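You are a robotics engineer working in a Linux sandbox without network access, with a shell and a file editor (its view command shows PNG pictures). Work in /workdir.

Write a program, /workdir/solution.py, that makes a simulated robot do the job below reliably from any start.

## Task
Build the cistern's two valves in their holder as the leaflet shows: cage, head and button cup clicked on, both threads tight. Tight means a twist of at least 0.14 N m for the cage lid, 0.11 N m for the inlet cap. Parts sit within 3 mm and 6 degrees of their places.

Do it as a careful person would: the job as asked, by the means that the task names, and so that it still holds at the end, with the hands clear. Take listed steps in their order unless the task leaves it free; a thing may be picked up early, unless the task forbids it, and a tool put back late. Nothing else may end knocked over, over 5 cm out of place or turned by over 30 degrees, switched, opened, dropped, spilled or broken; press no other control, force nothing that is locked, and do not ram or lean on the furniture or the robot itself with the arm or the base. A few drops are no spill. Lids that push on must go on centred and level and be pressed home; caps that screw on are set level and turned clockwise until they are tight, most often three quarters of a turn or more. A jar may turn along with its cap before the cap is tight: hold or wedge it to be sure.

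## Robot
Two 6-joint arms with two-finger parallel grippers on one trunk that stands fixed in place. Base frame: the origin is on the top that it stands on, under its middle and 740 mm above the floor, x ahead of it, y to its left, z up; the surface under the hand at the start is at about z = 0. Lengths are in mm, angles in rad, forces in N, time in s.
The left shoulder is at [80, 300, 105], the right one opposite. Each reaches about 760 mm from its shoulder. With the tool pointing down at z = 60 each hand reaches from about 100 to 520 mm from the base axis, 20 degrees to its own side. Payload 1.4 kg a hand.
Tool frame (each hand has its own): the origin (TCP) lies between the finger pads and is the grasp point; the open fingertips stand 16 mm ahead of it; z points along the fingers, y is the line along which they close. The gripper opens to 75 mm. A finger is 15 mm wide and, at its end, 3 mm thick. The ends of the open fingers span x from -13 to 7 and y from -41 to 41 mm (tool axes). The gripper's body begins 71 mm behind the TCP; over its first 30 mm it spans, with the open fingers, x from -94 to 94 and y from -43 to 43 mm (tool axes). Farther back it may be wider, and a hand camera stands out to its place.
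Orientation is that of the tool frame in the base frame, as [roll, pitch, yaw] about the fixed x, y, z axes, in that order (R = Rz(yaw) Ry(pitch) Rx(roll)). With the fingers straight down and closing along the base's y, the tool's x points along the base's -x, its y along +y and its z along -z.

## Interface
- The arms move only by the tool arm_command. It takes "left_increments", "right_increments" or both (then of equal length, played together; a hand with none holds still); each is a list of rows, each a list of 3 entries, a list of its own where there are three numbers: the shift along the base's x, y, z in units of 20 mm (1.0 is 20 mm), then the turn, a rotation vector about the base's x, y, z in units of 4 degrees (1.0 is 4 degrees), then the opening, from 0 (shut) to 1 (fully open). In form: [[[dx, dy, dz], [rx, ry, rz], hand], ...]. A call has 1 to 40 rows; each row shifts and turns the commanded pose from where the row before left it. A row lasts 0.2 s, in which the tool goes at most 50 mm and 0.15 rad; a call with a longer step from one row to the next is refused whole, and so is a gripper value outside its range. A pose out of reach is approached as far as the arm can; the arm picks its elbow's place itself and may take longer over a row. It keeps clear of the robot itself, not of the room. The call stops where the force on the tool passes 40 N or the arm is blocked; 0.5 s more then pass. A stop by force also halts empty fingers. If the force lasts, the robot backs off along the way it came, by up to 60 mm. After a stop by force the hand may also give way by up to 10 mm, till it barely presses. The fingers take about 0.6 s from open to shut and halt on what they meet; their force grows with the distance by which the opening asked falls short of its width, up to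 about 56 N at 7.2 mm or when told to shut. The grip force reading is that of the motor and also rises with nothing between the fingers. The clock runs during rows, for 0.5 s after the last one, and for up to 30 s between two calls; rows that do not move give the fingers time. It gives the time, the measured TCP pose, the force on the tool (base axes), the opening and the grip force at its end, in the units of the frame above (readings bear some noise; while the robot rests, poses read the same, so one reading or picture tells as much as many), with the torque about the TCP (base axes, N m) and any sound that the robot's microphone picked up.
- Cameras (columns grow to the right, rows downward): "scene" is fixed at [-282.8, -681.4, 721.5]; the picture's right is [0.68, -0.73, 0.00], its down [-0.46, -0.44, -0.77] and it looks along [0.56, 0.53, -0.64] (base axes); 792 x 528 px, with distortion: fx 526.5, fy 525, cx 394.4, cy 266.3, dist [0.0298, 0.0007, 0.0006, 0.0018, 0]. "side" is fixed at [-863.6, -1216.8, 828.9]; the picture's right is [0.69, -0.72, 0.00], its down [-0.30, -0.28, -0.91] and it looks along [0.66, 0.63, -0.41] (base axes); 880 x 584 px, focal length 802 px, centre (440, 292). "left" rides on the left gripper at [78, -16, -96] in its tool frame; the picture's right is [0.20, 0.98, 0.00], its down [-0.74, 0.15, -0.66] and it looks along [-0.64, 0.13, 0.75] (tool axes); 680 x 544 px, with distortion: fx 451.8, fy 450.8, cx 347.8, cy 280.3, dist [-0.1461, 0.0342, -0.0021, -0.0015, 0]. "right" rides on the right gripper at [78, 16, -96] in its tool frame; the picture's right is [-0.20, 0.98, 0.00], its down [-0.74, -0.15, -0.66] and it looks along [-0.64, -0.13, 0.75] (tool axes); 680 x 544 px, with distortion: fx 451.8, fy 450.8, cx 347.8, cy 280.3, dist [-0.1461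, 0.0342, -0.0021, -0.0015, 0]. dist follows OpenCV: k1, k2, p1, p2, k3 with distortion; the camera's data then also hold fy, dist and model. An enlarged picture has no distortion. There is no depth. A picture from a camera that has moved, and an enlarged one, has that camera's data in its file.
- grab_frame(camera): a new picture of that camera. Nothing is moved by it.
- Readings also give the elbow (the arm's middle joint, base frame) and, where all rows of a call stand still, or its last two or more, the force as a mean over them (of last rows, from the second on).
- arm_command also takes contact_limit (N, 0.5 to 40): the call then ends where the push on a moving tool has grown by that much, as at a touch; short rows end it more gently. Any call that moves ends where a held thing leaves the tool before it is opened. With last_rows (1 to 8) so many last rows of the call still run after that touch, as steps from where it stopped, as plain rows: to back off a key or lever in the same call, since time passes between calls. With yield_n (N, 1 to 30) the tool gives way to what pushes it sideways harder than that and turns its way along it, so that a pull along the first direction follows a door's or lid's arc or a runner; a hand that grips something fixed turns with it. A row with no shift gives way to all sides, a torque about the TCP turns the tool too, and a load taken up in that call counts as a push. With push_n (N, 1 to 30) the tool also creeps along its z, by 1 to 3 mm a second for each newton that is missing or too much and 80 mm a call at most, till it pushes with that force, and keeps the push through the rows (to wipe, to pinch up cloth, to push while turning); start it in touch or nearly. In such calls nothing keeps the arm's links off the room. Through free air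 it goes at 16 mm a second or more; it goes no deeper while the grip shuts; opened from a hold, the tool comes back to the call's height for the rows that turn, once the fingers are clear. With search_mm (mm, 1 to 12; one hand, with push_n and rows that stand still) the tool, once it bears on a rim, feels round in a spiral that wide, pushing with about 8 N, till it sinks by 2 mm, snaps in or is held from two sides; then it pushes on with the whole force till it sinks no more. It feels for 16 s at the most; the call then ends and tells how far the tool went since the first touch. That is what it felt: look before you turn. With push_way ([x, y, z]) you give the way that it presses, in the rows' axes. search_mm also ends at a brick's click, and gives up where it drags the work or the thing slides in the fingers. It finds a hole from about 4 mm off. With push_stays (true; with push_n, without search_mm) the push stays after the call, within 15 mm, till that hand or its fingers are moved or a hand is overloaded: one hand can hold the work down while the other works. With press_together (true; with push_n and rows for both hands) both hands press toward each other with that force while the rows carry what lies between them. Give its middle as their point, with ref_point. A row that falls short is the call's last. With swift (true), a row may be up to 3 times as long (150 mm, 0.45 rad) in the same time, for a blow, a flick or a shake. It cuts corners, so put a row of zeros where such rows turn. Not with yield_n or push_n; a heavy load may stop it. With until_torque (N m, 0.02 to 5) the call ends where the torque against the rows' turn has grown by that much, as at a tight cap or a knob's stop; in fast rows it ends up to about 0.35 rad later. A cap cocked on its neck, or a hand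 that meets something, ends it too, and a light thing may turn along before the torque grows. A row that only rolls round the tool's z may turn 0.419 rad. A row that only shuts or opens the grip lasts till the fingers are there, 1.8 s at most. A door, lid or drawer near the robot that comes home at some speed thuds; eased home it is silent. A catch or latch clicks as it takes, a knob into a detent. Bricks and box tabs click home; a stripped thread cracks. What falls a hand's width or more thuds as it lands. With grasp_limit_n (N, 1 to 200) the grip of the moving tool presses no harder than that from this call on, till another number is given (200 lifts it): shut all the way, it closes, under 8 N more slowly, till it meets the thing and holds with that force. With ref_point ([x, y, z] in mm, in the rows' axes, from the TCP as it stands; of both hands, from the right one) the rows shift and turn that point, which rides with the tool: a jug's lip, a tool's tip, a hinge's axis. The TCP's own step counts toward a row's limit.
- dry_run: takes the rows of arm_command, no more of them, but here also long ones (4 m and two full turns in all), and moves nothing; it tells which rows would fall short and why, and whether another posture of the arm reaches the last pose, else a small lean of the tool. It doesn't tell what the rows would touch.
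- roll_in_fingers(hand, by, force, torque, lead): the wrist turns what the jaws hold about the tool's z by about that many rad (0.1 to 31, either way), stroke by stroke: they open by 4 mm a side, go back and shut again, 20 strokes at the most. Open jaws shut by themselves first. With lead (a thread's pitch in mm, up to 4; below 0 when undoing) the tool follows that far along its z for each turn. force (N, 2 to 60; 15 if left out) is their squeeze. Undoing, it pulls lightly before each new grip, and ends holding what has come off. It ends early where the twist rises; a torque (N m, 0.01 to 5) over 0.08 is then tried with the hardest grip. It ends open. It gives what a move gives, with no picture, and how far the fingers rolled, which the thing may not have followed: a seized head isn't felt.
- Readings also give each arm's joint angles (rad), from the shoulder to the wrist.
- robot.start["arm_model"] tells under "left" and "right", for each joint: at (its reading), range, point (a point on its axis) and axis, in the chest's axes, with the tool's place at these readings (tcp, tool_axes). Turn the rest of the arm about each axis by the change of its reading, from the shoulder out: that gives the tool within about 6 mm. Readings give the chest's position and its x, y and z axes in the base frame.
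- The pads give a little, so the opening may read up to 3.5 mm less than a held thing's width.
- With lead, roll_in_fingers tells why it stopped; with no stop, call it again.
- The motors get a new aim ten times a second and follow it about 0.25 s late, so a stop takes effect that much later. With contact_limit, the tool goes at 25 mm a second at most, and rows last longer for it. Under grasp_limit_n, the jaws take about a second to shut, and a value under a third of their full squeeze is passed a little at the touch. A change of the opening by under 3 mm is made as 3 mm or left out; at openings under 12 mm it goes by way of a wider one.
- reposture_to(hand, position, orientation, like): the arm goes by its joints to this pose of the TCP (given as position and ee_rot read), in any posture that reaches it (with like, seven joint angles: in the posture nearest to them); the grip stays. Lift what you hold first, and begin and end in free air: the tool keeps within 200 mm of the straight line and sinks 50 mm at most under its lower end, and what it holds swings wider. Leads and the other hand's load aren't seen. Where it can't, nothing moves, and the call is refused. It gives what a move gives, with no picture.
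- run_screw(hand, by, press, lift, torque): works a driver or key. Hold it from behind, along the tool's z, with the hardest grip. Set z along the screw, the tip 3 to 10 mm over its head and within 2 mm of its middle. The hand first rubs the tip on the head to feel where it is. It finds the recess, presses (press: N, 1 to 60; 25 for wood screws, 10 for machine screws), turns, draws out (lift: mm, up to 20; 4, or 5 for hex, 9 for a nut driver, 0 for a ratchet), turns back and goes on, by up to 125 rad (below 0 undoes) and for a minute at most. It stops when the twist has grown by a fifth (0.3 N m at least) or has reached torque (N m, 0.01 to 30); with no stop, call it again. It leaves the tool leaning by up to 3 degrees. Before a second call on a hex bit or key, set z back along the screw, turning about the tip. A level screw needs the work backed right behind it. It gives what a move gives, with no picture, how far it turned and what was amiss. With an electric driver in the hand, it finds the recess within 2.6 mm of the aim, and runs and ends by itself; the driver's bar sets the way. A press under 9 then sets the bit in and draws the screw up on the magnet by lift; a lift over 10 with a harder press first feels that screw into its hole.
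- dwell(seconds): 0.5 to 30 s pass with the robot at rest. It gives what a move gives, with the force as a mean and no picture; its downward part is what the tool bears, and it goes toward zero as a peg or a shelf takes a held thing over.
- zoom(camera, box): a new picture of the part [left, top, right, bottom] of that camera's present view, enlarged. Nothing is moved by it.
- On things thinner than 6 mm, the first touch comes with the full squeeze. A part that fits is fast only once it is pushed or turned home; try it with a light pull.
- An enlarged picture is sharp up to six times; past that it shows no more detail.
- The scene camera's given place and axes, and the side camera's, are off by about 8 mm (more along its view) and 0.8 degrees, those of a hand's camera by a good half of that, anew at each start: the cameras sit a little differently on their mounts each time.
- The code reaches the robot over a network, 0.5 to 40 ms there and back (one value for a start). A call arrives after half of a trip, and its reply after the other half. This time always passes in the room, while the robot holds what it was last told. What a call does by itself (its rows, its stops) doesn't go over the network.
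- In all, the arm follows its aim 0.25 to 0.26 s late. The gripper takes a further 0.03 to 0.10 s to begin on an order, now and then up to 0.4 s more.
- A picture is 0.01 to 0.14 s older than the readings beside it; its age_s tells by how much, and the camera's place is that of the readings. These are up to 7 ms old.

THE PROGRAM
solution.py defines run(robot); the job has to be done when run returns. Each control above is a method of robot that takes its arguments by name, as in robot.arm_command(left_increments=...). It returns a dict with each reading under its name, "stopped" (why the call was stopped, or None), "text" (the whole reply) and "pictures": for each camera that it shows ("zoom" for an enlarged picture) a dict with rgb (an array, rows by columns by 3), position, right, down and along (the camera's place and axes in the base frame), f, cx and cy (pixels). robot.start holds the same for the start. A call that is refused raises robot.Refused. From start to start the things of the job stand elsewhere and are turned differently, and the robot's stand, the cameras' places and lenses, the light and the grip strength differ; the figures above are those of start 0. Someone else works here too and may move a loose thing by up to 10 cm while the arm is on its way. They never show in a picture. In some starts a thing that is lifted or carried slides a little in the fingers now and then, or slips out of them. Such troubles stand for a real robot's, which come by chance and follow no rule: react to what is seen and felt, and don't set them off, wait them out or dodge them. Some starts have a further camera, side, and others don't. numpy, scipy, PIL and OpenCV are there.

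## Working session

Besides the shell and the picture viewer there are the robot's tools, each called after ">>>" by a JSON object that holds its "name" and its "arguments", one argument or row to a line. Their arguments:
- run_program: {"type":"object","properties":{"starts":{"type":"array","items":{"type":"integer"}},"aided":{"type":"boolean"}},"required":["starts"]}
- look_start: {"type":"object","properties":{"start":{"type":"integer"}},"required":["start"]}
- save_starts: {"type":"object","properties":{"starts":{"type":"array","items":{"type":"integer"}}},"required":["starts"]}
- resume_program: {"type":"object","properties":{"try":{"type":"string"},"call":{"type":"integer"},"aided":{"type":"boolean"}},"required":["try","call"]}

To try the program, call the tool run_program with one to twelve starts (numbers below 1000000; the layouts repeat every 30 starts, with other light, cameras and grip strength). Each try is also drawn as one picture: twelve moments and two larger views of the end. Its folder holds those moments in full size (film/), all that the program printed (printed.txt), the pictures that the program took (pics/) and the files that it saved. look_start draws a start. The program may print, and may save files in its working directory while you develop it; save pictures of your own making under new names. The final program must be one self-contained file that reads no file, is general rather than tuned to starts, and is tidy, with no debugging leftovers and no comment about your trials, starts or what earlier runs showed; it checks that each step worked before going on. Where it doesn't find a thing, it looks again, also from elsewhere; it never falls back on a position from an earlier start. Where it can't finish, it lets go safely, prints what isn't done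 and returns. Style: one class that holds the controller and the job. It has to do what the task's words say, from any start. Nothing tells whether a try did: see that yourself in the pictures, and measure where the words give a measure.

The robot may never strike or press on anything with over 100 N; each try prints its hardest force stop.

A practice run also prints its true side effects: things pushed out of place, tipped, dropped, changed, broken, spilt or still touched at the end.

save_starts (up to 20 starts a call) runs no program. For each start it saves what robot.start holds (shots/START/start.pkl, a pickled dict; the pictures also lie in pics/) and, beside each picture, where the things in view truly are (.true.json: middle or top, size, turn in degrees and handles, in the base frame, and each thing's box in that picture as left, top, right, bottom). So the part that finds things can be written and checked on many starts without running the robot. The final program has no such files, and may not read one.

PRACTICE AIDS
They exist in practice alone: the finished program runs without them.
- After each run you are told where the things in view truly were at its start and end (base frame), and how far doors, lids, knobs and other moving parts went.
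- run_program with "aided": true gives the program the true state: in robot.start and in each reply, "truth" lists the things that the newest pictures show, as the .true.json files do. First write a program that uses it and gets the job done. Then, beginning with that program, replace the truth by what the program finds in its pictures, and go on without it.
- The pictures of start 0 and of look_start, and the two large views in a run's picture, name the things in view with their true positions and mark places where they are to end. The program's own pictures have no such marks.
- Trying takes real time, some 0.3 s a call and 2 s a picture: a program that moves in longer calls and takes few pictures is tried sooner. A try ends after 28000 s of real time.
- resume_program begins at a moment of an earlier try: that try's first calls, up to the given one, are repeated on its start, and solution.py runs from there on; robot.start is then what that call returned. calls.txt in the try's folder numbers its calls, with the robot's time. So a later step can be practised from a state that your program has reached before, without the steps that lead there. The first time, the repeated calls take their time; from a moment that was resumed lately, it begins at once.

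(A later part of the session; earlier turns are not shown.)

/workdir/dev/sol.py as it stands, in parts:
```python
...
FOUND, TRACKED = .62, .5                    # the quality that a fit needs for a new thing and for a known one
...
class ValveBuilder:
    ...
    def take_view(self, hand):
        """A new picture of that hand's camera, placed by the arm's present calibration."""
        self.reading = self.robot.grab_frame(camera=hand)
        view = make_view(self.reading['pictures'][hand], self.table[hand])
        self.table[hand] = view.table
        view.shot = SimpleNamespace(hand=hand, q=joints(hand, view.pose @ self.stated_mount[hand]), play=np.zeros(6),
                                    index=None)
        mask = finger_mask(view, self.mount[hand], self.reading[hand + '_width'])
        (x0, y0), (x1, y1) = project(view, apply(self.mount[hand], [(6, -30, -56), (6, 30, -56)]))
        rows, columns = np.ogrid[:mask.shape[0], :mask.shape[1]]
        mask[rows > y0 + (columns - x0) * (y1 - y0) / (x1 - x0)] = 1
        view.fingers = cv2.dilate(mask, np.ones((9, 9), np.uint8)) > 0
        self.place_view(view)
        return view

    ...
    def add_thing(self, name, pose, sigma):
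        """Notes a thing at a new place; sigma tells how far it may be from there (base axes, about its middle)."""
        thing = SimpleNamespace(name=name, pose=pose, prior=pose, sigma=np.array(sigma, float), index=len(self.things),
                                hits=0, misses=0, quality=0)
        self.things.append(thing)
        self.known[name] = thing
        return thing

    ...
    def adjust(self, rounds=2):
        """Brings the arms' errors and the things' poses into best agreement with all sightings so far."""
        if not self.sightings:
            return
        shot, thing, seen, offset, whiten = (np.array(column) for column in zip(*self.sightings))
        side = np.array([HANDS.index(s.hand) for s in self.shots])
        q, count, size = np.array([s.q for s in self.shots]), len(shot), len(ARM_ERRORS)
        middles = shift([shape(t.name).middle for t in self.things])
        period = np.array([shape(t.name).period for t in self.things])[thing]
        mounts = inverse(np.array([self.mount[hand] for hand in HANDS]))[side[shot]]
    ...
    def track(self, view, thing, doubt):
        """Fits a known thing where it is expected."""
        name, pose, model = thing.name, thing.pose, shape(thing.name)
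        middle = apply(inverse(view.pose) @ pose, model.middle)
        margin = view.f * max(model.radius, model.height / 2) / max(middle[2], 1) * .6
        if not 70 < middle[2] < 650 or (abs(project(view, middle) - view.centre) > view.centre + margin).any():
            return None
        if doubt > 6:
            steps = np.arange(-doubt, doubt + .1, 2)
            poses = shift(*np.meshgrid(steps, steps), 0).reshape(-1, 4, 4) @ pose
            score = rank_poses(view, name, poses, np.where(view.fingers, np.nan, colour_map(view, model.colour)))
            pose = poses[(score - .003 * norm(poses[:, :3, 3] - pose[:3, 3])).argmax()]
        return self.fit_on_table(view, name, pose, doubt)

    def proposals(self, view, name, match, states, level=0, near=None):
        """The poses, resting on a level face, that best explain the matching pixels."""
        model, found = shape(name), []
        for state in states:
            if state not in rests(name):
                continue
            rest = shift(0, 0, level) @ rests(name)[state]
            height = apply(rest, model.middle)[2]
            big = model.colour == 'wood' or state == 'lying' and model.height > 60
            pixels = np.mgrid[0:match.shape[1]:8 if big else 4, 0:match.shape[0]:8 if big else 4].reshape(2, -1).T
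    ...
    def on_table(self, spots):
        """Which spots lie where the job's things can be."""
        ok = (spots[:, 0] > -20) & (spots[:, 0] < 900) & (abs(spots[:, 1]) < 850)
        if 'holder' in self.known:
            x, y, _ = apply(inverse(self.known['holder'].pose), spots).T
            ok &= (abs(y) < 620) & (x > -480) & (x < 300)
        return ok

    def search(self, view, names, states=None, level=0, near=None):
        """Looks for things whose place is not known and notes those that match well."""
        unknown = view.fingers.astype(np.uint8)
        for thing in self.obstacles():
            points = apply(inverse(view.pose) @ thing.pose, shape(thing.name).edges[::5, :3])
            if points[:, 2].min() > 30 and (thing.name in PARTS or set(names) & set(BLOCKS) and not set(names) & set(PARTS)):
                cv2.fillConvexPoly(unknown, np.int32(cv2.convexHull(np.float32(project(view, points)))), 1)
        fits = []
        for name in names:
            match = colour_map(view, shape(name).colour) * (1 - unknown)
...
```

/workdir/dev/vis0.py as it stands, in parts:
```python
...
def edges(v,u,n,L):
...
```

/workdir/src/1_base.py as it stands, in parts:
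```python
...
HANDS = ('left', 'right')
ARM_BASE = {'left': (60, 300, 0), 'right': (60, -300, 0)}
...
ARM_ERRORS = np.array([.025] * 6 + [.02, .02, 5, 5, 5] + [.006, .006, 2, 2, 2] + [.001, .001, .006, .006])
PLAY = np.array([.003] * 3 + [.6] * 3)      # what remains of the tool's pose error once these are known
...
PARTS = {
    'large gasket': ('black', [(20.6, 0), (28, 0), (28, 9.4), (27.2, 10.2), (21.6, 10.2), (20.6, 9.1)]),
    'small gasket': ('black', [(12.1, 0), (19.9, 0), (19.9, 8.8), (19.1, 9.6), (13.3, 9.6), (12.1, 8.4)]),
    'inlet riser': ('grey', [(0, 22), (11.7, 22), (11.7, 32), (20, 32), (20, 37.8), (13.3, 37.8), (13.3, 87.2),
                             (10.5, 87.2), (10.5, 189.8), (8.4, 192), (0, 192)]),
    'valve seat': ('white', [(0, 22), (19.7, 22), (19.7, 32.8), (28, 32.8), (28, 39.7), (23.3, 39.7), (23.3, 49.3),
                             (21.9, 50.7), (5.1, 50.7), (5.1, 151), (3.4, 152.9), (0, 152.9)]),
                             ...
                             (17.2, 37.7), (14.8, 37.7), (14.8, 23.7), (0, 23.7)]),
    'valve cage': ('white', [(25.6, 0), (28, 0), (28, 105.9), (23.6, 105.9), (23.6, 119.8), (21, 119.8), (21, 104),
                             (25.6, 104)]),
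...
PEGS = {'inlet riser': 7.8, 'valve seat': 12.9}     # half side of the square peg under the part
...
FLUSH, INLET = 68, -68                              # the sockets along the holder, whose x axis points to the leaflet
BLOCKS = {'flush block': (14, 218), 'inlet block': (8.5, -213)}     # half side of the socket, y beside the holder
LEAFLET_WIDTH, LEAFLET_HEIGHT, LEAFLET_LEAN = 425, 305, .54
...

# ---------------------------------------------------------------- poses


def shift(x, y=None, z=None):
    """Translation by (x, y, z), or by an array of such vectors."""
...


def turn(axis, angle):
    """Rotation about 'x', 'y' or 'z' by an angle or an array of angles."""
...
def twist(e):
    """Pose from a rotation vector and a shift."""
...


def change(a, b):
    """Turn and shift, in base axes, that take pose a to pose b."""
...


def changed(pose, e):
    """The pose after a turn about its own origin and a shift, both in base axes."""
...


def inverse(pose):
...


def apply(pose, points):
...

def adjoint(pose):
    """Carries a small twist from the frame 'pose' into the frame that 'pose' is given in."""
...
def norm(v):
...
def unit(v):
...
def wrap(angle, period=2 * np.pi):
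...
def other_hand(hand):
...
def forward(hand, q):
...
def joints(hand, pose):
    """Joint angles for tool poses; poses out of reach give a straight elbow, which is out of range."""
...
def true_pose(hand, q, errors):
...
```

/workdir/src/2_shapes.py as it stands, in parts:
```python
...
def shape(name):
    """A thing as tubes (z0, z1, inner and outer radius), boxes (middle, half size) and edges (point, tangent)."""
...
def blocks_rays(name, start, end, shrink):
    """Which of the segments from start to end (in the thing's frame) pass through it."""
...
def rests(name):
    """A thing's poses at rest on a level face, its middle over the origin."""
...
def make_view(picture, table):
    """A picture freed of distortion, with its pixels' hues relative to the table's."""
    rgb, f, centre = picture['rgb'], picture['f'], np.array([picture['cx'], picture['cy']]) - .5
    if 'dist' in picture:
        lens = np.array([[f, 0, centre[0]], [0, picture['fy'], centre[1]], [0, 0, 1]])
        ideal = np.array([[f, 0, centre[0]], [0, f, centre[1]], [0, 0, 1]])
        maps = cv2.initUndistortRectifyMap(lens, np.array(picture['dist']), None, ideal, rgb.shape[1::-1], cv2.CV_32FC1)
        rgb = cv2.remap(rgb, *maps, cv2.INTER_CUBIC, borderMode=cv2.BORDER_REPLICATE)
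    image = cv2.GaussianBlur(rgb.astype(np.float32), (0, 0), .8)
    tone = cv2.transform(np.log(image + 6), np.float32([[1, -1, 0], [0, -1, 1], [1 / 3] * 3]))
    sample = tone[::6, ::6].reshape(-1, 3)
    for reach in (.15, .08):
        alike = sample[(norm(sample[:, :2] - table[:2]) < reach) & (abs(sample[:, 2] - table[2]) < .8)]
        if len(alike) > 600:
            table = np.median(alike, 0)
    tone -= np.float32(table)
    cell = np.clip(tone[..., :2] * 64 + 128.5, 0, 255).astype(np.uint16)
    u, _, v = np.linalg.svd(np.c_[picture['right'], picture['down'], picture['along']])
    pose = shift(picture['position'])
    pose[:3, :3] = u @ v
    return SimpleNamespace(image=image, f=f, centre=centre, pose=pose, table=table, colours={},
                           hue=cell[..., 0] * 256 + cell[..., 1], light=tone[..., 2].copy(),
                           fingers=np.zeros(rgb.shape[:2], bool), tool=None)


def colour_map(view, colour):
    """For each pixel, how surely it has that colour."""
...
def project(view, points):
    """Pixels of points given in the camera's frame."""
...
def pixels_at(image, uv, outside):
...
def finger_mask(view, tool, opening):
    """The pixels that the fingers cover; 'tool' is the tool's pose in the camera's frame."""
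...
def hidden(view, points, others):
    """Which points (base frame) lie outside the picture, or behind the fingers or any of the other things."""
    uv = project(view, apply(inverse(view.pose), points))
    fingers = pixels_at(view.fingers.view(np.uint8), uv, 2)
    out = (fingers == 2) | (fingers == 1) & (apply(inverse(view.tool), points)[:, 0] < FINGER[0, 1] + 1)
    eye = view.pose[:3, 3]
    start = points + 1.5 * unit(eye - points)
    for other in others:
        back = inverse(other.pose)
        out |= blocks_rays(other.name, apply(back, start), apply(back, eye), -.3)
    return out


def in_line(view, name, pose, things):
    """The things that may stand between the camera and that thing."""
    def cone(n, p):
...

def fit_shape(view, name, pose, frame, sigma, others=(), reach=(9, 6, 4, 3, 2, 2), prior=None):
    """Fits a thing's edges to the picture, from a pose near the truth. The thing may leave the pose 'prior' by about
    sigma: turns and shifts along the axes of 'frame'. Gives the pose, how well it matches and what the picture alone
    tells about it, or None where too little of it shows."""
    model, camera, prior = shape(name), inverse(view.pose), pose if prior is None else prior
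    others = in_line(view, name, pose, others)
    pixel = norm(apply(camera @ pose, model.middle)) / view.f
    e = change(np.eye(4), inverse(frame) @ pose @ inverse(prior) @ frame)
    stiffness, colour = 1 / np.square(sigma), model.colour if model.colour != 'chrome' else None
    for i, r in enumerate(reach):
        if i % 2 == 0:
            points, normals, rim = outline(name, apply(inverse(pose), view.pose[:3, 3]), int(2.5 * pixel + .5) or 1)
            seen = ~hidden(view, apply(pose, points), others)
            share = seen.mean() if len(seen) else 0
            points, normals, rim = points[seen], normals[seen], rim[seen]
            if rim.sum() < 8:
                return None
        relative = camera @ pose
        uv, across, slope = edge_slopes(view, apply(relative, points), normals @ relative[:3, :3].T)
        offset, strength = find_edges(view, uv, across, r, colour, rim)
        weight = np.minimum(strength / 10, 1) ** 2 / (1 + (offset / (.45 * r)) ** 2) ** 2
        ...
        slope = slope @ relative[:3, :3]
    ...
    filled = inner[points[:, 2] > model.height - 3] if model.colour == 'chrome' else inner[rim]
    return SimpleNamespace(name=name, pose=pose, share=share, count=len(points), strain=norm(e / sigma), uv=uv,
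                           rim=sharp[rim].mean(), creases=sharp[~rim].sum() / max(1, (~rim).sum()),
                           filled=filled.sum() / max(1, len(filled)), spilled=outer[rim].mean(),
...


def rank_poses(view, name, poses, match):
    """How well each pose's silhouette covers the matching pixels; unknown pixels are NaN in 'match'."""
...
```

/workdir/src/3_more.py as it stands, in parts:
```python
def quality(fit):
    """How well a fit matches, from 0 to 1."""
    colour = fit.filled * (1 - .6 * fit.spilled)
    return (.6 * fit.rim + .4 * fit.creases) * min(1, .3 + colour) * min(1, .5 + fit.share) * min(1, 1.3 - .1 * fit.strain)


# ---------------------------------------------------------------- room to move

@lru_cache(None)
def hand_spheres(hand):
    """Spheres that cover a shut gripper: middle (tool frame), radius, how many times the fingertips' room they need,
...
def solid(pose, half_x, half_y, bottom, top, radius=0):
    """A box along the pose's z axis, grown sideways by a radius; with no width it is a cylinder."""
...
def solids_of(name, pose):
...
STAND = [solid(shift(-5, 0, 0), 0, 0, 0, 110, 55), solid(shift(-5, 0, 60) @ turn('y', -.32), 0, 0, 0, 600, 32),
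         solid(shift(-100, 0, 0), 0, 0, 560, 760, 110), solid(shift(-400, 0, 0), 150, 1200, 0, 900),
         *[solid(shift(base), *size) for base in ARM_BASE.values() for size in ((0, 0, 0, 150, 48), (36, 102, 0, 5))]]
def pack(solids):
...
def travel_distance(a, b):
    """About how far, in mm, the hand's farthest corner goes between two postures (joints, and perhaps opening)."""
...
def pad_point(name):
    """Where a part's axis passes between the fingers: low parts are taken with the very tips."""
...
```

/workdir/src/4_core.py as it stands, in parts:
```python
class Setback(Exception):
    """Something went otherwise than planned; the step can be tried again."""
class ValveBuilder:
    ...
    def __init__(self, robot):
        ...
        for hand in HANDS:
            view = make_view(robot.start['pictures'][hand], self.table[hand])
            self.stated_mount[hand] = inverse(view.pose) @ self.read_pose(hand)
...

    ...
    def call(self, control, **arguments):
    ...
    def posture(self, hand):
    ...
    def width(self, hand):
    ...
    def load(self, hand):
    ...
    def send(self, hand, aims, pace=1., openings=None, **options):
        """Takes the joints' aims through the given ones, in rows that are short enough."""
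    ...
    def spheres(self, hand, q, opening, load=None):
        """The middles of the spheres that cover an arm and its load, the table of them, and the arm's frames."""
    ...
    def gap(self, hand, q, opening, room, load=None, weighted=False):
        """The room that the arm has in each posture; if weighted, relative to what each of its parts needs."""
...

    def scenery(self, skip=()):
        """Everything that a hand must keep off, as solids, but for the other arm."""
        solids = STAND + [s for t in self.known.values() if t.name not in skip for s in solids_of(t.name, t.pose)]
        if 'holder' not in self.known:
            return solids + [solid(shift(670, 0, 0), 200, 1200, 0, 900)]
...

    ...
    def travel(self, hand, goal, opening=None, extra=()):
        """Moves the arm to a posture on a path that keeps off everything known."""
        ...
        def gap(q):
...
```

```bash
cd /workdir/src; python - <<'E'
s=open('2_shapes.py').read()
s=s.replace('''                           fingers=np.zeros(rgb.shape[:2], bool), tool=None)''','''                           fingers=np.zeros(rgb.shape[:2], bool), tool=None, arm=np.zeros((0, 4)))''')
s=s.replace('''    """Which points (base frame) lie outside the picture, or behind the fingers or any of the other things."""''','''    """Which points (base frame) lie outside the picture, or behind the fingers, the other arm or other things."""''')
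s=s.replace('''        out |= blocks_rays(other.name, apply(back, start), apply(back, eye), -.3)
    return out
''','''        out |= blocks_rays(other.name, apply(back, start), apply(back, eye), -.3)
    way, balls = unit(points - eye), view.arm[:, :3] - eye
    along = way @ balls.T
    return out | ((along > 0) & (along < norm(points - eye)[:, None])
                  & ((balls ** 2).sum(1) - along ** 2 < (view.arm[:, 3] + 1.5) ** 2)).any(1)
''')
s=s.replace("def fit_shape(view, name, pose, frame, sigma, others=(), reach=(9, 6, 4, 3, 2, 2), prior=None):","def fit_shape(view, name, pose, frame, sigma, others, slack=2.5):")
s=s.replace('''    """Fits a thing's edges to the picture, from a pose near the truth. The thing may leave the pose 'prior' by about
    sigma: turns and shifts along the axes of 'frame'. Gives the pose, how well it matches and what the picture alone
    tells about it, or None where too little of it shows."""
    model, camera, prior = shape(name), inverse(view.pose), pose if prior is None else prior
''','''    """Fits a thing's edges to the picture, from a pose that is right to within the slack. The thing may leave that
    pose by about sigma: turns and shifts along the axes of 'frame'. Gives the pose, how well it matches and what the
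    picture alone tells about it, or None where too little of it shows."""
    model, camera, prior, e = shape(name), inverse(view.pose), pose, np.zeros(6)
''')
s=s.replace('''    e = change(np.eye(4), inverse(frame) @ pose @ inverse(prior) @ frame)
''','')
s=s.replace("    for i, r in enumerate(reach):\n        if i % 2 == 0:","    for i, r in enumerate(r for r in (25, 18, 13, 9, 6, 4, 3, 2, 2) if r <= max(9, 1.2 * slack / pixel)):\n        if i % 2 == 0:")
s=s.replace("            if rim.sum() < 8:","            if rim.sum() < 12:")
s=s.replace('''    return SimpleNamespace(name=name, pose=pose, share=share, count=len(points), strain=norm(e / sigma), uv=uv,
''','''    around = pixels_at(colour_map(view, 'table'), uv + 3 * across / pixel, .5)
    return SimpleNamespace(name=name, pose=pose, share=share, strain=norm(e / sigma), uv=uv, free=around[rim].mean(),
''')
open('2_shapes.py','w').write(s)
s=open('3_more.py').read()
s=s.replace(" * min(1, .5 + fit.share) * min(1, 1.3"," * min(1, 1.3")
open('3_more.py','w').write(s)
s=open('1_base.py').read()
s=s.replace('''
# ---------------------------------------------------------------- poses
''','''FOUND, TRACKED = .6, .5                     # the quality that a fit needs for a new thing and for a known one
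# How far a thing may be from the pose that it is noted at: turns and shifts about x, y and z.
STANDING = (.003, .003, 10, 100, 100, .2)
LOOSE = (.2, .2, 10, 100, 100, 10)
BUILT_IN = (.02, .02, .1, 2, 2, 3)
IN_HAND = (.012, .05, .08, 2, .5, 2)        # y along the fingers' closing line, z along the part

# ---------------------------------------------------------------- poses
''')
open('1_base.py','w').write(s)
E
cat > 5_see.py <<'E'
    # ------------------------------------------------------------ seeing

    def take_view(self, hand, around=None):
        """A new picture of that hand's camera, placed by the arm's present calibration. With 'around', it is the
        enlarged surroundings of that point as a watching hand sees them."""
        if around is None:
            picture = self.call('grab_frame', camera=hand)['pictures'][hand]
        else:
            picture = self.call('zoom', camera=hand, box=self.zoom_box(hand, around))['pictures']['zoom']
        view = make_view(picture, self.table[hand])
        self.table[hand] = view.table
        view.shot = self.watching[hand] or SimpleNamespace(hand=hand, q=joints(hand, view.pose @ self.stated_mount[hand]),
                                                           play=self.play[hand], index=None)
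        mask = finger_mask(view, self.mount[hand], self.width(hand))
        (x0, y0), (x1, y1) = project(view, apply(self.mount[hand], [(6, -30, -56), (6, 30, -56)]))
        rows, columns = np.ogrid[:mask.shape[0], :mask.shape[1]]
        mask[rows > y0 + (columns - x0) * (y1 - y0) / (x1 - x0)] = 1
        view.fingers = cv2.dilate(mask, np.ones((int(view.f / 50),) * 2, np.uint8)) > 0
        other = other_hand(hand)
        middles, table, frames = self.spheres(other, self.posture(other), self.width(other))
        view.arm = np.c_[apply(self.tool(other) @ inverse(frames[-1]), middles), table[:, 3]]
        self.place_view(view)
        return view

    def zoom_box(self, hand, point):
        lens = self.robot.start['pictures'][hand]
        x, y, z = apply(self.mount[hand] @ inverse(self.tool(hand)), point)
        squared = (x * x + y * y) / (z * z)
        scale = lens['f'] / z * (1 + lens['dist'][0] * squared + lens['dist'][1] * squared ** 2)
        size = np.array(lens['rgb'].shape[1::-1])
        half = size / 2 * np.clip(.28 * lens['f'] / z, 1 / 6, .9)
        middle = np.clip(np.array([x, y]) * scale + (lens['cx'], lens['cy']), half, size - half)
        return [int(edge) for edge in np.r_[middle - half, middle + half]]

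    def place_view(self, view):
        shot = view.shot
        view.tool = changed(true_pose(shot.hand, shot.q, self.errors[shot.hand]), shot.play)
        view.pose = view.tool @ inverse(self.mount[shot.hand])

    def add_thing(self, name, pose, sigma):
        """Notes a thing at a new place; sigma tells how far it may be from there (base axes, about its middle)."""
        thing = SimpleNamespace(name=name, pose=pose, prior=pose, sigma=np.array(sigma, float), index=len(self.things),
                                hits=0, misses=0, quality=0)
        self.things.append(thing)
        return thing

    def note(self, view, thing, relative, offset, spread):
        """Keeps a measurement of a thing's pose in the camera's frame; offset and spread are about its middle."""
        if view.shot.index is None:
            view.shot.index = len(self.shots)
            self.shots.append(view.shot)
        self.sightings.append((view.shot.index, thing.index, relative @ shift(shape(thing.name).middle), offset,
                               np.linalg.inv(np.linalg.cholesky(spread))))

    def add_sighting(self, view, thing, fit):
        model = shape(thing.name)
        carry = adjoint(shift(model.middle))
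        spread = np.linalg.inv(carry.T @ fit.information @ carry * .5 + np.diag([1e-2] * 3 + [1e-6] * 3))
        floor = np.diag([(.15 / max(model.radius, model.height / 2)) ** 2] * 3 + [.15 ** 2] * 3)
        sight = inverse(fit.relative)[:3, 3] - model.middle
        floor[3:, 3:] += np.outer(sight, sight) * (.15 / model.radius) ** 2
        self.note(view, thing, fit.relative, spread @ carry.T @ fit.pull * .5, spread + floor)
        thing.hits, thing.misses, thing.quality = thing.hits + 1, 0, max(thing.quality, quality(fit))

    def adjust(self, view):
        """Brings the arms' errors and the things' poses into best agreement with all sightings so far."""
        shot, thing, seen, offset, whiten = (np.array(column) for column in zip(*self.sightings))
        side = np.array([HANDS.index(s.hand) for s in self.shots])
        q, count, size = np.array([s.q for s in self.shots]), len(shot), len(ARM_ERRORS)
        middles = shift([shape(t.name).middle for t in self.things])
        period = np.array([shape(t.name).period for t in self.things])[thing]
        mounts = inverse(np.array([self.mount[hand] for hand in HANDS]))[side[shot]]
        sigma = np.r_[ARM_ERRORS, ARM_ERRORS, np.ravel([t.sigma for t in self.things]), np.tile(PLAY, len(q))]

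        def spread_over(values, columns, total):
            return sparse.bsr_matrix((values, columns, np.arange(count + 1)), shape=(6 * count, total * values.shape[2]))

        for _ in range(4):
            tools = np.zeros((size + 1, len(q), 4, 4))
            for i, hand in enumerate(HANDS):
                varied = self.errors[hand] + np.r_[np.zeros((1, size)), np.diag(ARM_ERRORS) * .01]
                tools[:, side == i] = true_pose(hand, q[side == i], varied[:, None])
            by_error = np.moveaxis(change(tools[:1], tools[1:]), 0, -1) / (ARM_ERRORS * .01)
            play = np.array([s.play for s in self.shots])
            poses = np.array([t.pose for t in self.things]) @ middles
            tool = changed(tools[0], play)[shot]
            back = inverse(tool @ mounts @ seen)
            d = back @ poses[thing]
            spin = wrap(np.arctan2(d[:, 1, 0], d[:, 0, 0]), period + 1e-9)
            residual = (whiten @ (np.c_[-d[:, 1, 2], d[:, 0, 2], spin, d[:, :3, 3]] - offset)[..., None])[..., 0]
            weight = 1 / np.sqrt(1 + (residual ** 2).sum(1) / 20)
            by_thing, by_tool = (whiten * weight[:, None, None] @ adjoint(back @ shift(p[:, :3, 3]))
                                 for p in (poses[thing], tool))
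            jacobian = sparse.hstack([spread_over(-by_tool @ by_error[shot], side[shot], 2),
                                      spread_over(by_thing, thing, len(self.things)),
                                      spread_over(-by_tool, shot, len(q))]).tocsr() @ sparse.diags(sigma)
            moved = change(np.array([t.prior for t in self.things]) @ middles, poses)
            state = np.r_[self.errors['left'], self.errors['right'], moved.ravel(), play.ravel()] / sigma
            step = sigma * spsolve((jacobian.T @ jacobian + sparse.identity(len(sigma))).tocsc(),
                                   -jacobian.T @ (residual * weight[:, None]).ravel() - state)
            for i, hand in enumerate(HANDS):
                self.errors[hand] = self.errors[hand] + step[i * size:(i + 1) * size]
            step = step[2 * size:].reshape(-1, 6)
            for t, pose in zip(self.things, changed(poses, step[:len(poses)]) @ inverse(middles)):
                t.pose = pose
            for s, e in zip(self.shots, step[len(poses):]):
                s.play = s.play + e
            if norm(step[:, 3:]).max() < .6:
                break
        self.play[view.shot.hand] = view.shot.play
        self.place_view(view)

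    def obstacles(self):
        """The things that can hide others."""
        things = list(self.known.values())
        if self.held:
            things.append(SimpleNamespace(name=self.held.name, pose=self.tool(self.held.hand) @ self.held.grip))
        if self.leaflet:
            things.append(SimpleNamespace(name='leaflet', pose=self.known['holder'].pose @ self.leaflet.place
                                          @ turn('y', LEAFLET_LEAN)))
        return things

    def doubt(self, view):
        """How far off, in mm, a known thing may appear in that picture."""
        if view.shot.index is not None:
            return 4
        return 5 + 30 / (1 + sum(s.hand == view.shot.hand for s in self.shots)) ** 1.5

    def fit_near(self, view, name, pose, doubt, loose=False):
        tilt = .2 if loose else .015 + doubt / 800
        sigma = (tilt, tilt, .2 if loose or shape(name).period else tilt, doubt, doubt, 8 if loose else doubt / 2)
        return fit_shape(view, name, pose, shift(apply(pose, shape(name).middle)), sigma, self.obstacles())

    def track(self, view, thing):
        """Fits a known thing where it is expected."""
        name, pose, model, doubt = thing.name, thing.pose, shape(thing.name), self.doubt(view)
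        points = apply(inverse(view.pose) @ pose, model.edges[::9, :3])
        within = (abs(project(view, points) - view.centre) < view.centre).all(1)
        if not (within & (points[:, 2] > 60) & (points[:, 2] < 1.3 * view.f)).any():
            return None
        if doubt > 6:
            steps = np.mgrid[-doubt:doubt + .1:2, -doubt:doubt + .1:2].reshape(2, -1).T
            poses = shift(steps @ view.pose[:3, :2].T) @ pose
            score = rank_poses(view, name, poses, np.where(view.fingers, np.nan, colour_map(view, model.colour)))
            pose = poses[(score - .003 * norm(steps)).argmax()]
        return self.fit_near(view, name, pose, doubt)

    def follow(self, view):
        """Measures the known things anew; gives the fits, good or bad, by name."""
        fits, waiting = {}, list(self.known.values())
        for needed in (FOUND, TRACKED)[self.doubt(view) < 6:]:
            count = len(self.sightings)
            for thing in waiting:
                fits[thing.name] = fit = self.track(view, thing)
                if fit and quality(fit) >= needed:
                    self.add_sighting(view, thing, fit)
            waiting = [thing for thing in waiting if fits[thing.name] and quality(fits[thing.name]) < needed]
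            if len(self.sightings) > count:
                self.adjust(view)
        return {name: fit for name, fit in fits.items() if fit}

    def forget(self, name):
        """A thing is no longer where it was; the place is still kept off until it is found again."""
        self.last_seen[name] = self.known.pop(name)

    def missing(self):
        return [name for name in ('holder', *BLOCKS, *PARTS)
                if name not in self.known and not (self.held and self.held.name == name)]

    def observe(self, hand):
        """Takes a picture, measures the known things in it anew and searches it for the missing ones."""
        view = self.take_view(hand)
        view.fits = self.follow(view)
        for name, fit in view.fits.items():
            if fit.share > .7 and quality(fit) < .35 and name not in ('holder', *self.built):
                self.known[name].misses += 1 + (fit.filled < .15)
                if self.known[name].misses > 1:
                    self.forget(name)
        if not self.held:
            for group in (['holder'], BLOCKS, PARTS):
                self.search(view, [name for name in self.missing() if name in group])
        return view

    def proposals(self, view, name, match, state, level):
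        """The poses, resting on a level face, that best explain the matching pixels."""
        model, rest = shape(name), shift(0, 0, level) @ rests(name)[state]
        big = model.colour == 'wood' or state == 'lying' and model.height > 60
        pixels = np.mgrid[0:match.shape[1]:8 if big else 4, 0:match.shape[0]:8 if big else 4].reshape(2, -1).T
        size = int(min(model.radius, 12 if big else 30) * 2.5)
        pixels = pixels[cv2.blur(np.nan_to_num(match), (size, size))[pixels[:, 1], pixels[:, 0]] > (.4 if big else .1)]
        rays = np.c_[(pixels - view.centre) / view.f, np.ones(len(pixels))] @ view.pose[:3, :3].T
        depth = (apply(rest, model.middle)[2] - view.pose[2, 3]) / np.minimum(rays[:, 2], -1e-6)
        spots = (view.pose[:3, 3] + rays * depth[:, None])[(depth > 80) & (depth < 600)] * (1, 1, 0)
        spots = spots[self.on_table(spots)]
        cells = np.rint(spots / (12 if name == 'holder' else 5 if big else 2))
        spots = spots[np.unique(cells @ (1e4, 1, 0), return_index=True)[1]]
        angles = np.radians(np.arange(-70, 71, 5) if name == 'holder' else np.arange(0, 90, 10) if name in BLOCKS
                            else np.arange(0, 360, 7.5 if big else 20) if state == 'lying' else [0])
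        poses = (shift(spots[::len(spots) * len(angles) // 30000 + 1])[:, None] @ (turn('z', angles) @ rest)).reshape(-1, 4, 4)
        score = rank_poses(view, name, poses, match) if len(poses) else np.zeros(1)
        for _ in range(3):
            if score.max() < .3:
                break
            pose = poses[score.argmax()]
            middle = apply(pose, model.middle)
            score[(norm(apply(poses, model.middle) - middle) < model.radius) & (poses[:, :3, 2] @ pose[:3, 2] > 0)] = 0
            if big:
                x, y, angle = np.mgrid[-8:8.1:2, -8:8.1:2, -.08:.081:.02].reshape(3, -1)
                nearby = shift(middle) @ shift(x, y, 0) @ turn('z', angle) @ shift(-middle) @ pose
                pose = nearby[rank_poses(view, name, nearby, match).argmax()]
            yield pose

    def on_table(self, spots):
        """Which spots lie where the job's things can be."""
        ok = (spots[:, 0] > -20) & (spots[:, 0] < 900) & (abs(spots[:, 1]) < 850)
        if 'holder' in self.known:
            spots = apply(inverse(self.known['holder'].pose), spots)
            ok &= (abs(spots[:, 1]) < 620) & (spots[:, 0] > -480) & (spots[:, 0] < 300)
        if self.leaflet:
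            x, y, _ = apply(inverse(self.leaflet.place), spots).T
            ok &= (x < 5) | (abs(y) > LEAFLET_WIDTH / 2)
        return ok

    def search(self, view, names):
        """Looks for things whose place is not known and notes those that match well."""
        unknown = view.fingers.astype(np.uint8)
        for thing in self.known.values():
            points = apply(inverse(view.pose) @ thing.pose, shape(thing.name).edges[::5, :3])
            if points[:, 2].min() > 30 and (thing.name in PARTS or set(names) & set(BLOCKS)):
                cv2.fillConvexPoly(unknown, np.int32(cv2.convexHull(np.float32(project(view, points)))), 1)
        fits = []
        for name in names:
            match = colour_map(view, shape(name).colour) * (1 - unknown)
            if name != 'holder':            # floor, wall and furniture are broader than any part
                small = cv2.resize(np.uint8(match > .5), None, fx=.25, fy=.25, interpolation=cv2.INTER_NEAREST)
                broad = cv2.morphologyEx(small, cv2.MORPH_OPEN, np.ones((45, 45), np.uint8), borderValue=0)
                match *= 1 - cv2.resize(broad, match.shape[::-1], interpolation=cv2.INTER_NEAREST)
            if match.sum() < 150:
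                continue
            match = np.where(unknown, np.float32('nan'), match)
            for state in ('upright', 'lying')[:1 + (shape(name).height > 100)]:
                for pose in self.proposals(view, name, match, state, 0):
                    fit = self.fit_near(view, name, pose, self.doubt(view), state == 'lying')
                    if fit and name in PEGS:
                        turned = [self.fit_near(view, name, fit.pose @ turn('z', a), 5, state == 'lying')
                                  for a in np.radians([22, 45, 68])]
                        fit = max(filter(None, [fit, *turned]), key=lambda f: f.rim + f.creases)
                    if fit:
                        fit.state, fit.level = state, 0
                        fits.append(fit)
        taken = []
        for fit in sorted(fits, key=lambda f: -quality(f) - .001 * shape(f.name).height):
            hull = cv2.convexHull(np.float32(fit.uv))
            if quality(fit) * min(1, .5 + fit.share) < FOUND or fit.free < .25 or fit.name in self.known or any(
                    cv2.intersectConvexConvex(hull, other)[0] > .6 * cv2.contourArea(hull) for other in taken):
                continue
            taken.append(hull)
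            self.known[fit.name] = thing = self.add_thing(fit.name, fit.pose, LOOSE if fit.state == 'lying' else STANDING)
            self.last_seen.pop(fit.name, None)
            if fit.state != 'lying':
                rest = shift(0, 0, fit.level) @ rests(fit.name)[fit.state]
                spin = fit.pose @ inverse(rest)
                thing.prior = shift(apply(fit.pose, shape(fit.name).middle) * (1, 1, 0)) @ turn(
                    'z', np.arctan2(spin[1, 0], spin[0, 0])) @ rest
            self.add_sighting(view, thing, fit)
        if taken:
            self.adjust(view)

    def seen_bare(self, points):
        """For points on the table: has a picture of the survey shown the bare table there?"""
        bare = np.zeros(len(points), bool)
        for glimpse in self.glimpses:
            self.place_view(glimpse)
            near = apply(inverse(glimpse.pose), points)
            bare |= pixels_at(glimpse.bare, project(glimpse, near), False) & (near[:, 2] > 30) & (norm(near) < 650)
        return bare

    def find_leaflet(self):
        """Places the leaflet behind the holder by the outline that its foot leaves on the bare table."""
        cells = np.mgrid[40:340:4, -400:400:4, 0:1].reshape(3, -1).T
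        bare = self.seen_bare(apply(self.known['holder'].pose, cells)).reshape(75, 200)
        x, y, angle = np.mgrid[112:225:4, -108:109:6, -.21:.211:.03].reshape(3, -1)
        places, score = shift(x, y, 0) @ turn('z', angle), 0
        for inward, weight in ((-7, 1), (7, -2)):
            half = LEAFLET_WIDTH / 2 - inward
            foot = [(inward, y, 0) for y in np.linspace(-half, half, 22)]
            foot += [(x, side * half, 0) for x in (12, 22, 32, 42) for side in (-1, 1)]
            i, j = np.moveaxis(np.rint((apply(places, foot)[..., :2] - (40, -400)) / 4).astype(int), -1, 0)
            score = score + weight * bare[np.clip(i, 0, 74), j].mean(1)
        likely = places[score > score.max() - .05]
        if score.max() > .5 and np.ptp(likely[:, 0, 3]) < 17 and np.ptp(likely[:, 1, 3]) < 25:
            self.leaflet = SimpleNamespace(place=shift(likely[:, :3, 3].mean(0)) @ turn('z', likely[:, 1, 0].mean()))

    def grip_frame(self):
        """The frame at the pads that IN_HAND refers to, in the tool's frame."""
        frame, axis = shift(pad_point(self.held.name)), unit(self.held.grip[:3, 2] * (1, 0, 1))
        frame[:3, :3] = np.c_[np.cross((0, 1, 0), axis), (0, 1, 0), axis]
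        return frame

    def measure_held(self, watch=None):
        """Measures the held part in the fingers and against the things around it; the other hand's camera helps
        where it watches that point."""
        held, other = self.held, other_hand(self.held.hand)
        view = self.observe(held.hand)
        frame = view.tool @ self.grip_frame()

        def fit_from(moves):
            fits = [fit_shape(view, held.name, frame @ twist(move) @ inverse(frame) @ view.tool @ held.grip, frame,
                              IN_HAND, self.obstacles()) for move in moves]
            return max(filter(None, fits), key=quality, default=None)

        fit = fit_from([np.zeros(6)])
        if not fit or quality(fit) < FOUND:
            slid = fit_from([(0, a, 0, x, 0, z) for a in (-.2, 0, .2) for x in (-5, 0, 5) for z in (-10, -5, 0, 5, 10)])
            if slid and quality(slid) > max(TRACKED, quality(fit) + .1 if fit else 0):
                fit, held.grip = slid, inverse(view.tool) @ slid.pose
        thing = self.add_thing(held.name, view.tool @ held.grip, (1, 1, 1, 100, 100, 100))
        carry = adjoint(inverse(held.grip @ shift(shape(held.name).middle)) @ self.grip_frame())
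        self.note(view, thing, self.mount[held.hand] @ held.grip, np.zeros(6), carry * np.square(IN_HAND) @ carry.T)
        view.fits[held.name] = fit
        if fit and quality(fit) >= TRACKED:
            self.add_sighting(view, thing, fit)
        self.adjust(view)
        held.grip = inverse(view.tool) @ thing.pose
        if watch is not None and self.watching[other]:
            side = self.take_view(other, watch)
            side.fits = self.follow(side)
            side.fits[held.name] = fit = fit_shape(side, held.name, thing.pose, shift(thing.pose[:3, 3]),
                                                   (.04, .04, .08, 3, 3, 3), self.obstacles(), 4)
            if fit and quality(fit) >= TRACKED:
                self.add_sighting(side, thing, fit)
                self.adjust(side)
            self.play[held.hand] = view.shot.play
            self.place_view(view)
            held.grip = inverse(view.tool) @ thing.pose
        return thing

    # ------------------------------------------------------------ looking around

    def sample_viewpoints(self, hand):
        """Postures in which the camera looks down on the table, the camera's poses and the hand's lowest point."""
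        q = self.rng.uniform((-1.9, -1.2, .7, -1.4, -1.25, -1.92), (1.9, 1.2, 2.9, 1.4, 1.25, 1.92), (40000, 6))
        tools = forward(hand, q)
        cameras = tools @ inverse(self.mount[hand])
        corners = apply(tools, [(0, 0, 15), (95, 0, -96), (-100, -50, -70), (-100, 50, -70)])
        keep = (corners[..., 2].min(1) > 70) & (cameras[:, 2, 3] < 500) & (cameras[:, 2, 2] < -.25) & (cameras[:, 0, 3] > 30)
        return SimpleNamespace(q=q[keep], cameras=cameras[keep], low=corners[keep, :, 2].min(1))

    def take_post(self, hand, cost, keep_off=(), on_the_way=()):
        """Goes to the viewpoint of the lowest cost that has room and a free path."""
        q, room, tried = self.viewpoints[hand].q, self.room(hand, keep_off), 0
        order = np.argsort(cost)[:np.isfinite(cost).sum()]
        for first in range(0, len(order), 200):
            some = q[order[first:first + 200]]
            for goal in some[self.gap(hand, some, np.full(len(some), 4), room) > 22][:2]:
                try:
                    return self.travel(hand, goal, 4, on_the_way)
                except Setback:
                    tried += 1
                    if tried > 4:
                        raise
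        raise Setback('there is no free place to look from')

    def survey(self, needed, views, focus=None):
        """Looks over the table, first around the focus, until the needed things are found or all of it has been
        seen. Meanwhile the hands stay higher than any part that is still missing."""
        cells = np.mgrid[0:800:35, -840:841:35, 10:11].reshape(3, -1).T.astype(float)
        cells = cells[np.minimum(*(norm(cells - base) for base in ARM_BASE.values())) < 780]
        unseen = np.ones(len(cells)) if focus is None else .05 + 4 * np.exp(-(norm((cells - focus)[:, :2]) / 150) ** 2)
        for _ in range(views):
            missing = self.missing()
            if self.leaflet and not set(needed) & set(missing):
                return
            weight = unseen * self.on_table(cells)
            if 'holder' not in self.known:
                weight *= .2 + (abs(cells[:, 0] - 400) < 120)
            elif not self.leaflet:
                x, y, _ = apply(inverse(self.known['holder'].pose), cells).T
                weight += .3 * (abs(x - 150) < 60) * (abs(y) < 300)
            height = max(shape(name).height for name in ['holder', *missing]) + 2
            costs = {}
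            for hand in HANDS:
                pool = self.viewpoints[hand]
                some = self.rng.permutation(np.flatnonzero(pool.low > height + 22))[:1200]
                costs[hand] = np.full(len(pool.q), np.inf)
                costs[hand][some] = (-coverage(pool.cameras[some], cells[weight > 0]) @ weight[weight > 0]
                                     / (1 + travel_distance(pool.q[some], self.posture(hand)) / 2000))
            hand = min(HANDS, key=lambda h: np.sort(costs[h])[10] * (1 + self.rng.uniform(0, .3)))
            slab = [solid(shift(500, 0, 0), 370, 1000, 0, height)]
            above = self.gap(hand, self.posture(hand)[None], [self.width(hand)], pack(slab))[0] > 0
            self.take_post(hand, costs[hand], slab, slab * int(above))
            view = self.observe(hand)
            unseen *= 1 - .85 * coverage(view.pose[None], cells)[0] * ~hidden(view, cells, self.obstacles())
            if not self.leaflet:
                bare = cv2.blur(colour_map(view, 'table') * (abs(view.light) < .7), (5, 5)) > .7
                self.glimpses.append(SimpleNamespace(shot=view.shot, f=view.f, centre=view.centre, bare=bare & ~view.fingers))
                if 'holder' in self.known:
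                    self.find_leaflet()

    def stand_by(self, hand, keep_off):
        """Has the idle hand watch the holder from near its own foot, out of the other's way."""
        room = pack(keep_off)
        if self.watching[hand] and self.gap(hand, self.posture(hand)[None], [4], room)[0] > 25:
            return
        pool, holder = self.viewpoints[hand], self.known['holder'].pose
        stacks = apply(holder, [(0, y, z) for y in (FLUSH, INLET) for z in (45, 230)])
        points = apply(inverse(pool.cameras), stacks)
        u, v, far = points[..., 0] / points[..., 2], points[..., 1] / points[..., 2], norm(points).mean(1)
        cost = (np.maximum(abs(u) - .4, 0) + np.maximum(abs(v + .3) - .15, 0)).sum(1) * 20 + 100 * (points[..., 2] < 0).any(1)
        cost += ((pool.cameras[:, 2, 3] - 140) / far - .45) ** 2 * 10 + np.maximum(300 - far, 0) / 50
        cost += np.maximum(norm(pool.cameras[:, :2, 3] - ARM_BASE[hand][:2]) - 200, 0) / 100 + np.maximum(280 - pool.low, 0) / 60
        self.take_post(hand, cost, keep_off)
        self.send(hand, [self.aim[hand]] * 2)
        self.watching[hand] = self.observe(hand).shot

E
python - <<'E'
s=open('/workdir/src/3_more.py').read()
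s=s.replace('''

# ---------------------------------------------------------------- room to move
''','''

def coverage(cameras, points):
    """How well each pose of a hand's camera shows each point on the table, past the shut fingers."""
    x, y, z = np.moveaxis(apply(np.float32(inverse(cameras)), points).astype(np.float32), -1, 0)
    far = np.sqrt(x * x + y * y + z * z)
    within = (abs(x) < .65 * z) & (y > -.52 * z) & (y < .3 * z) & (abs(x) > (y + .25 * z) * .6)
    return within * np.clip((540 - far) / 160, 0, 1) * np.clip(cameras[:, 2, 3:] / far * 5 - 2, 0, 1)


# ---------------------------------------------------------------- room to move
''')
open('/workdir/src/3_more.py','w').write(s)
s=open('/workdir/src/4_core.py').read()
s=s.replace('''    def scenery(self, skip=()):
        """Everything that a hand must keep off, as solids, but for the other arm."""
        solids = STAND + [s for t in self.known.values() if t.name not in skip for s in solids_of(t.name, t.pose)]
''','''    def scenery(self, skip=None):
        """Everything that a hand must keep off, as solids, but for the other arm."""
        things = [*self.known.values(), *self.last_seen.values()]
        solids = STAND + [s for thing in things if thing.name != skip for s in solids_of(thing.name, thing.pose)]
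''')
open('/workdir/src/4_core.py','w').write(s)
import json,glob
for n in (9,5,22,20,21,23,0,6):
    T={}
    for f in glob.glob(f'/workdir/shots/{n}/pics/*.true.json'):
        for t in json.load(open(f))['things']: T[t['name']]=t
    print(n,[(k,T[k]['centre'],T[k]['tilt']) for k in('inlet riser','valve seat','valve cage') if k in T])
E
```

```text
9 [('inlet riser', [241.0, -380.0, 96.0], 0), ('valve seat', [551.0, 190.0, 77.0], 0), ('valve cage', [314.0, 119.0, 28.0], 90)]
5 [('inlet riser', [416.0, -321.0, 16.0], 94), ('valve seat', [458.0, 235.0, 77.0], 9), ('valve cage', [335.0, 541.0, 28.0], 90)]
22 [('inlet riser', [500.0, -79.0, 16.0], 94), ('valve seat', [539.0, 203.0, 41.0], 69), ('valve cage', [531.0, 345.0, 28.0], 90)]
20 [('inlet riser', [130.0, -25.0, 16.0], 94), ('valve seat', [370.0, 532.0, 28.0], 90), ('valve cage', [331.0, 693.0, 28.0], 90)]
21 [('inlet riser', [471.0, -439.0, 22.0], 88), ('valve seat', [224.0, 170.0, 77.0], 0), ('valve cage', [512.0, 161.0, 28.0], 90)]
23 [('inlet riser', [415.0, -422.0, 30.0], 81), ('valve seat', [311.0, 132.0, 77.0], 0), ('valve cage', [496.0, 120.0, 28.0], 90)]
0 [('inlet riser', [446.0, -315.0, 16.0], 94), ('valve seat', [247.0, 14.0, 77.0], 0), ('valve cage', [550.0, 87.0, 60.0], 0)]
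6 [('inlet riser', [131.0, 1.0, 16.0], 94), ('valve seat', [534.0, 245.0, 77.0], 0), ('valve cage', [825.0, 255.0, 28.0], 90)]
```

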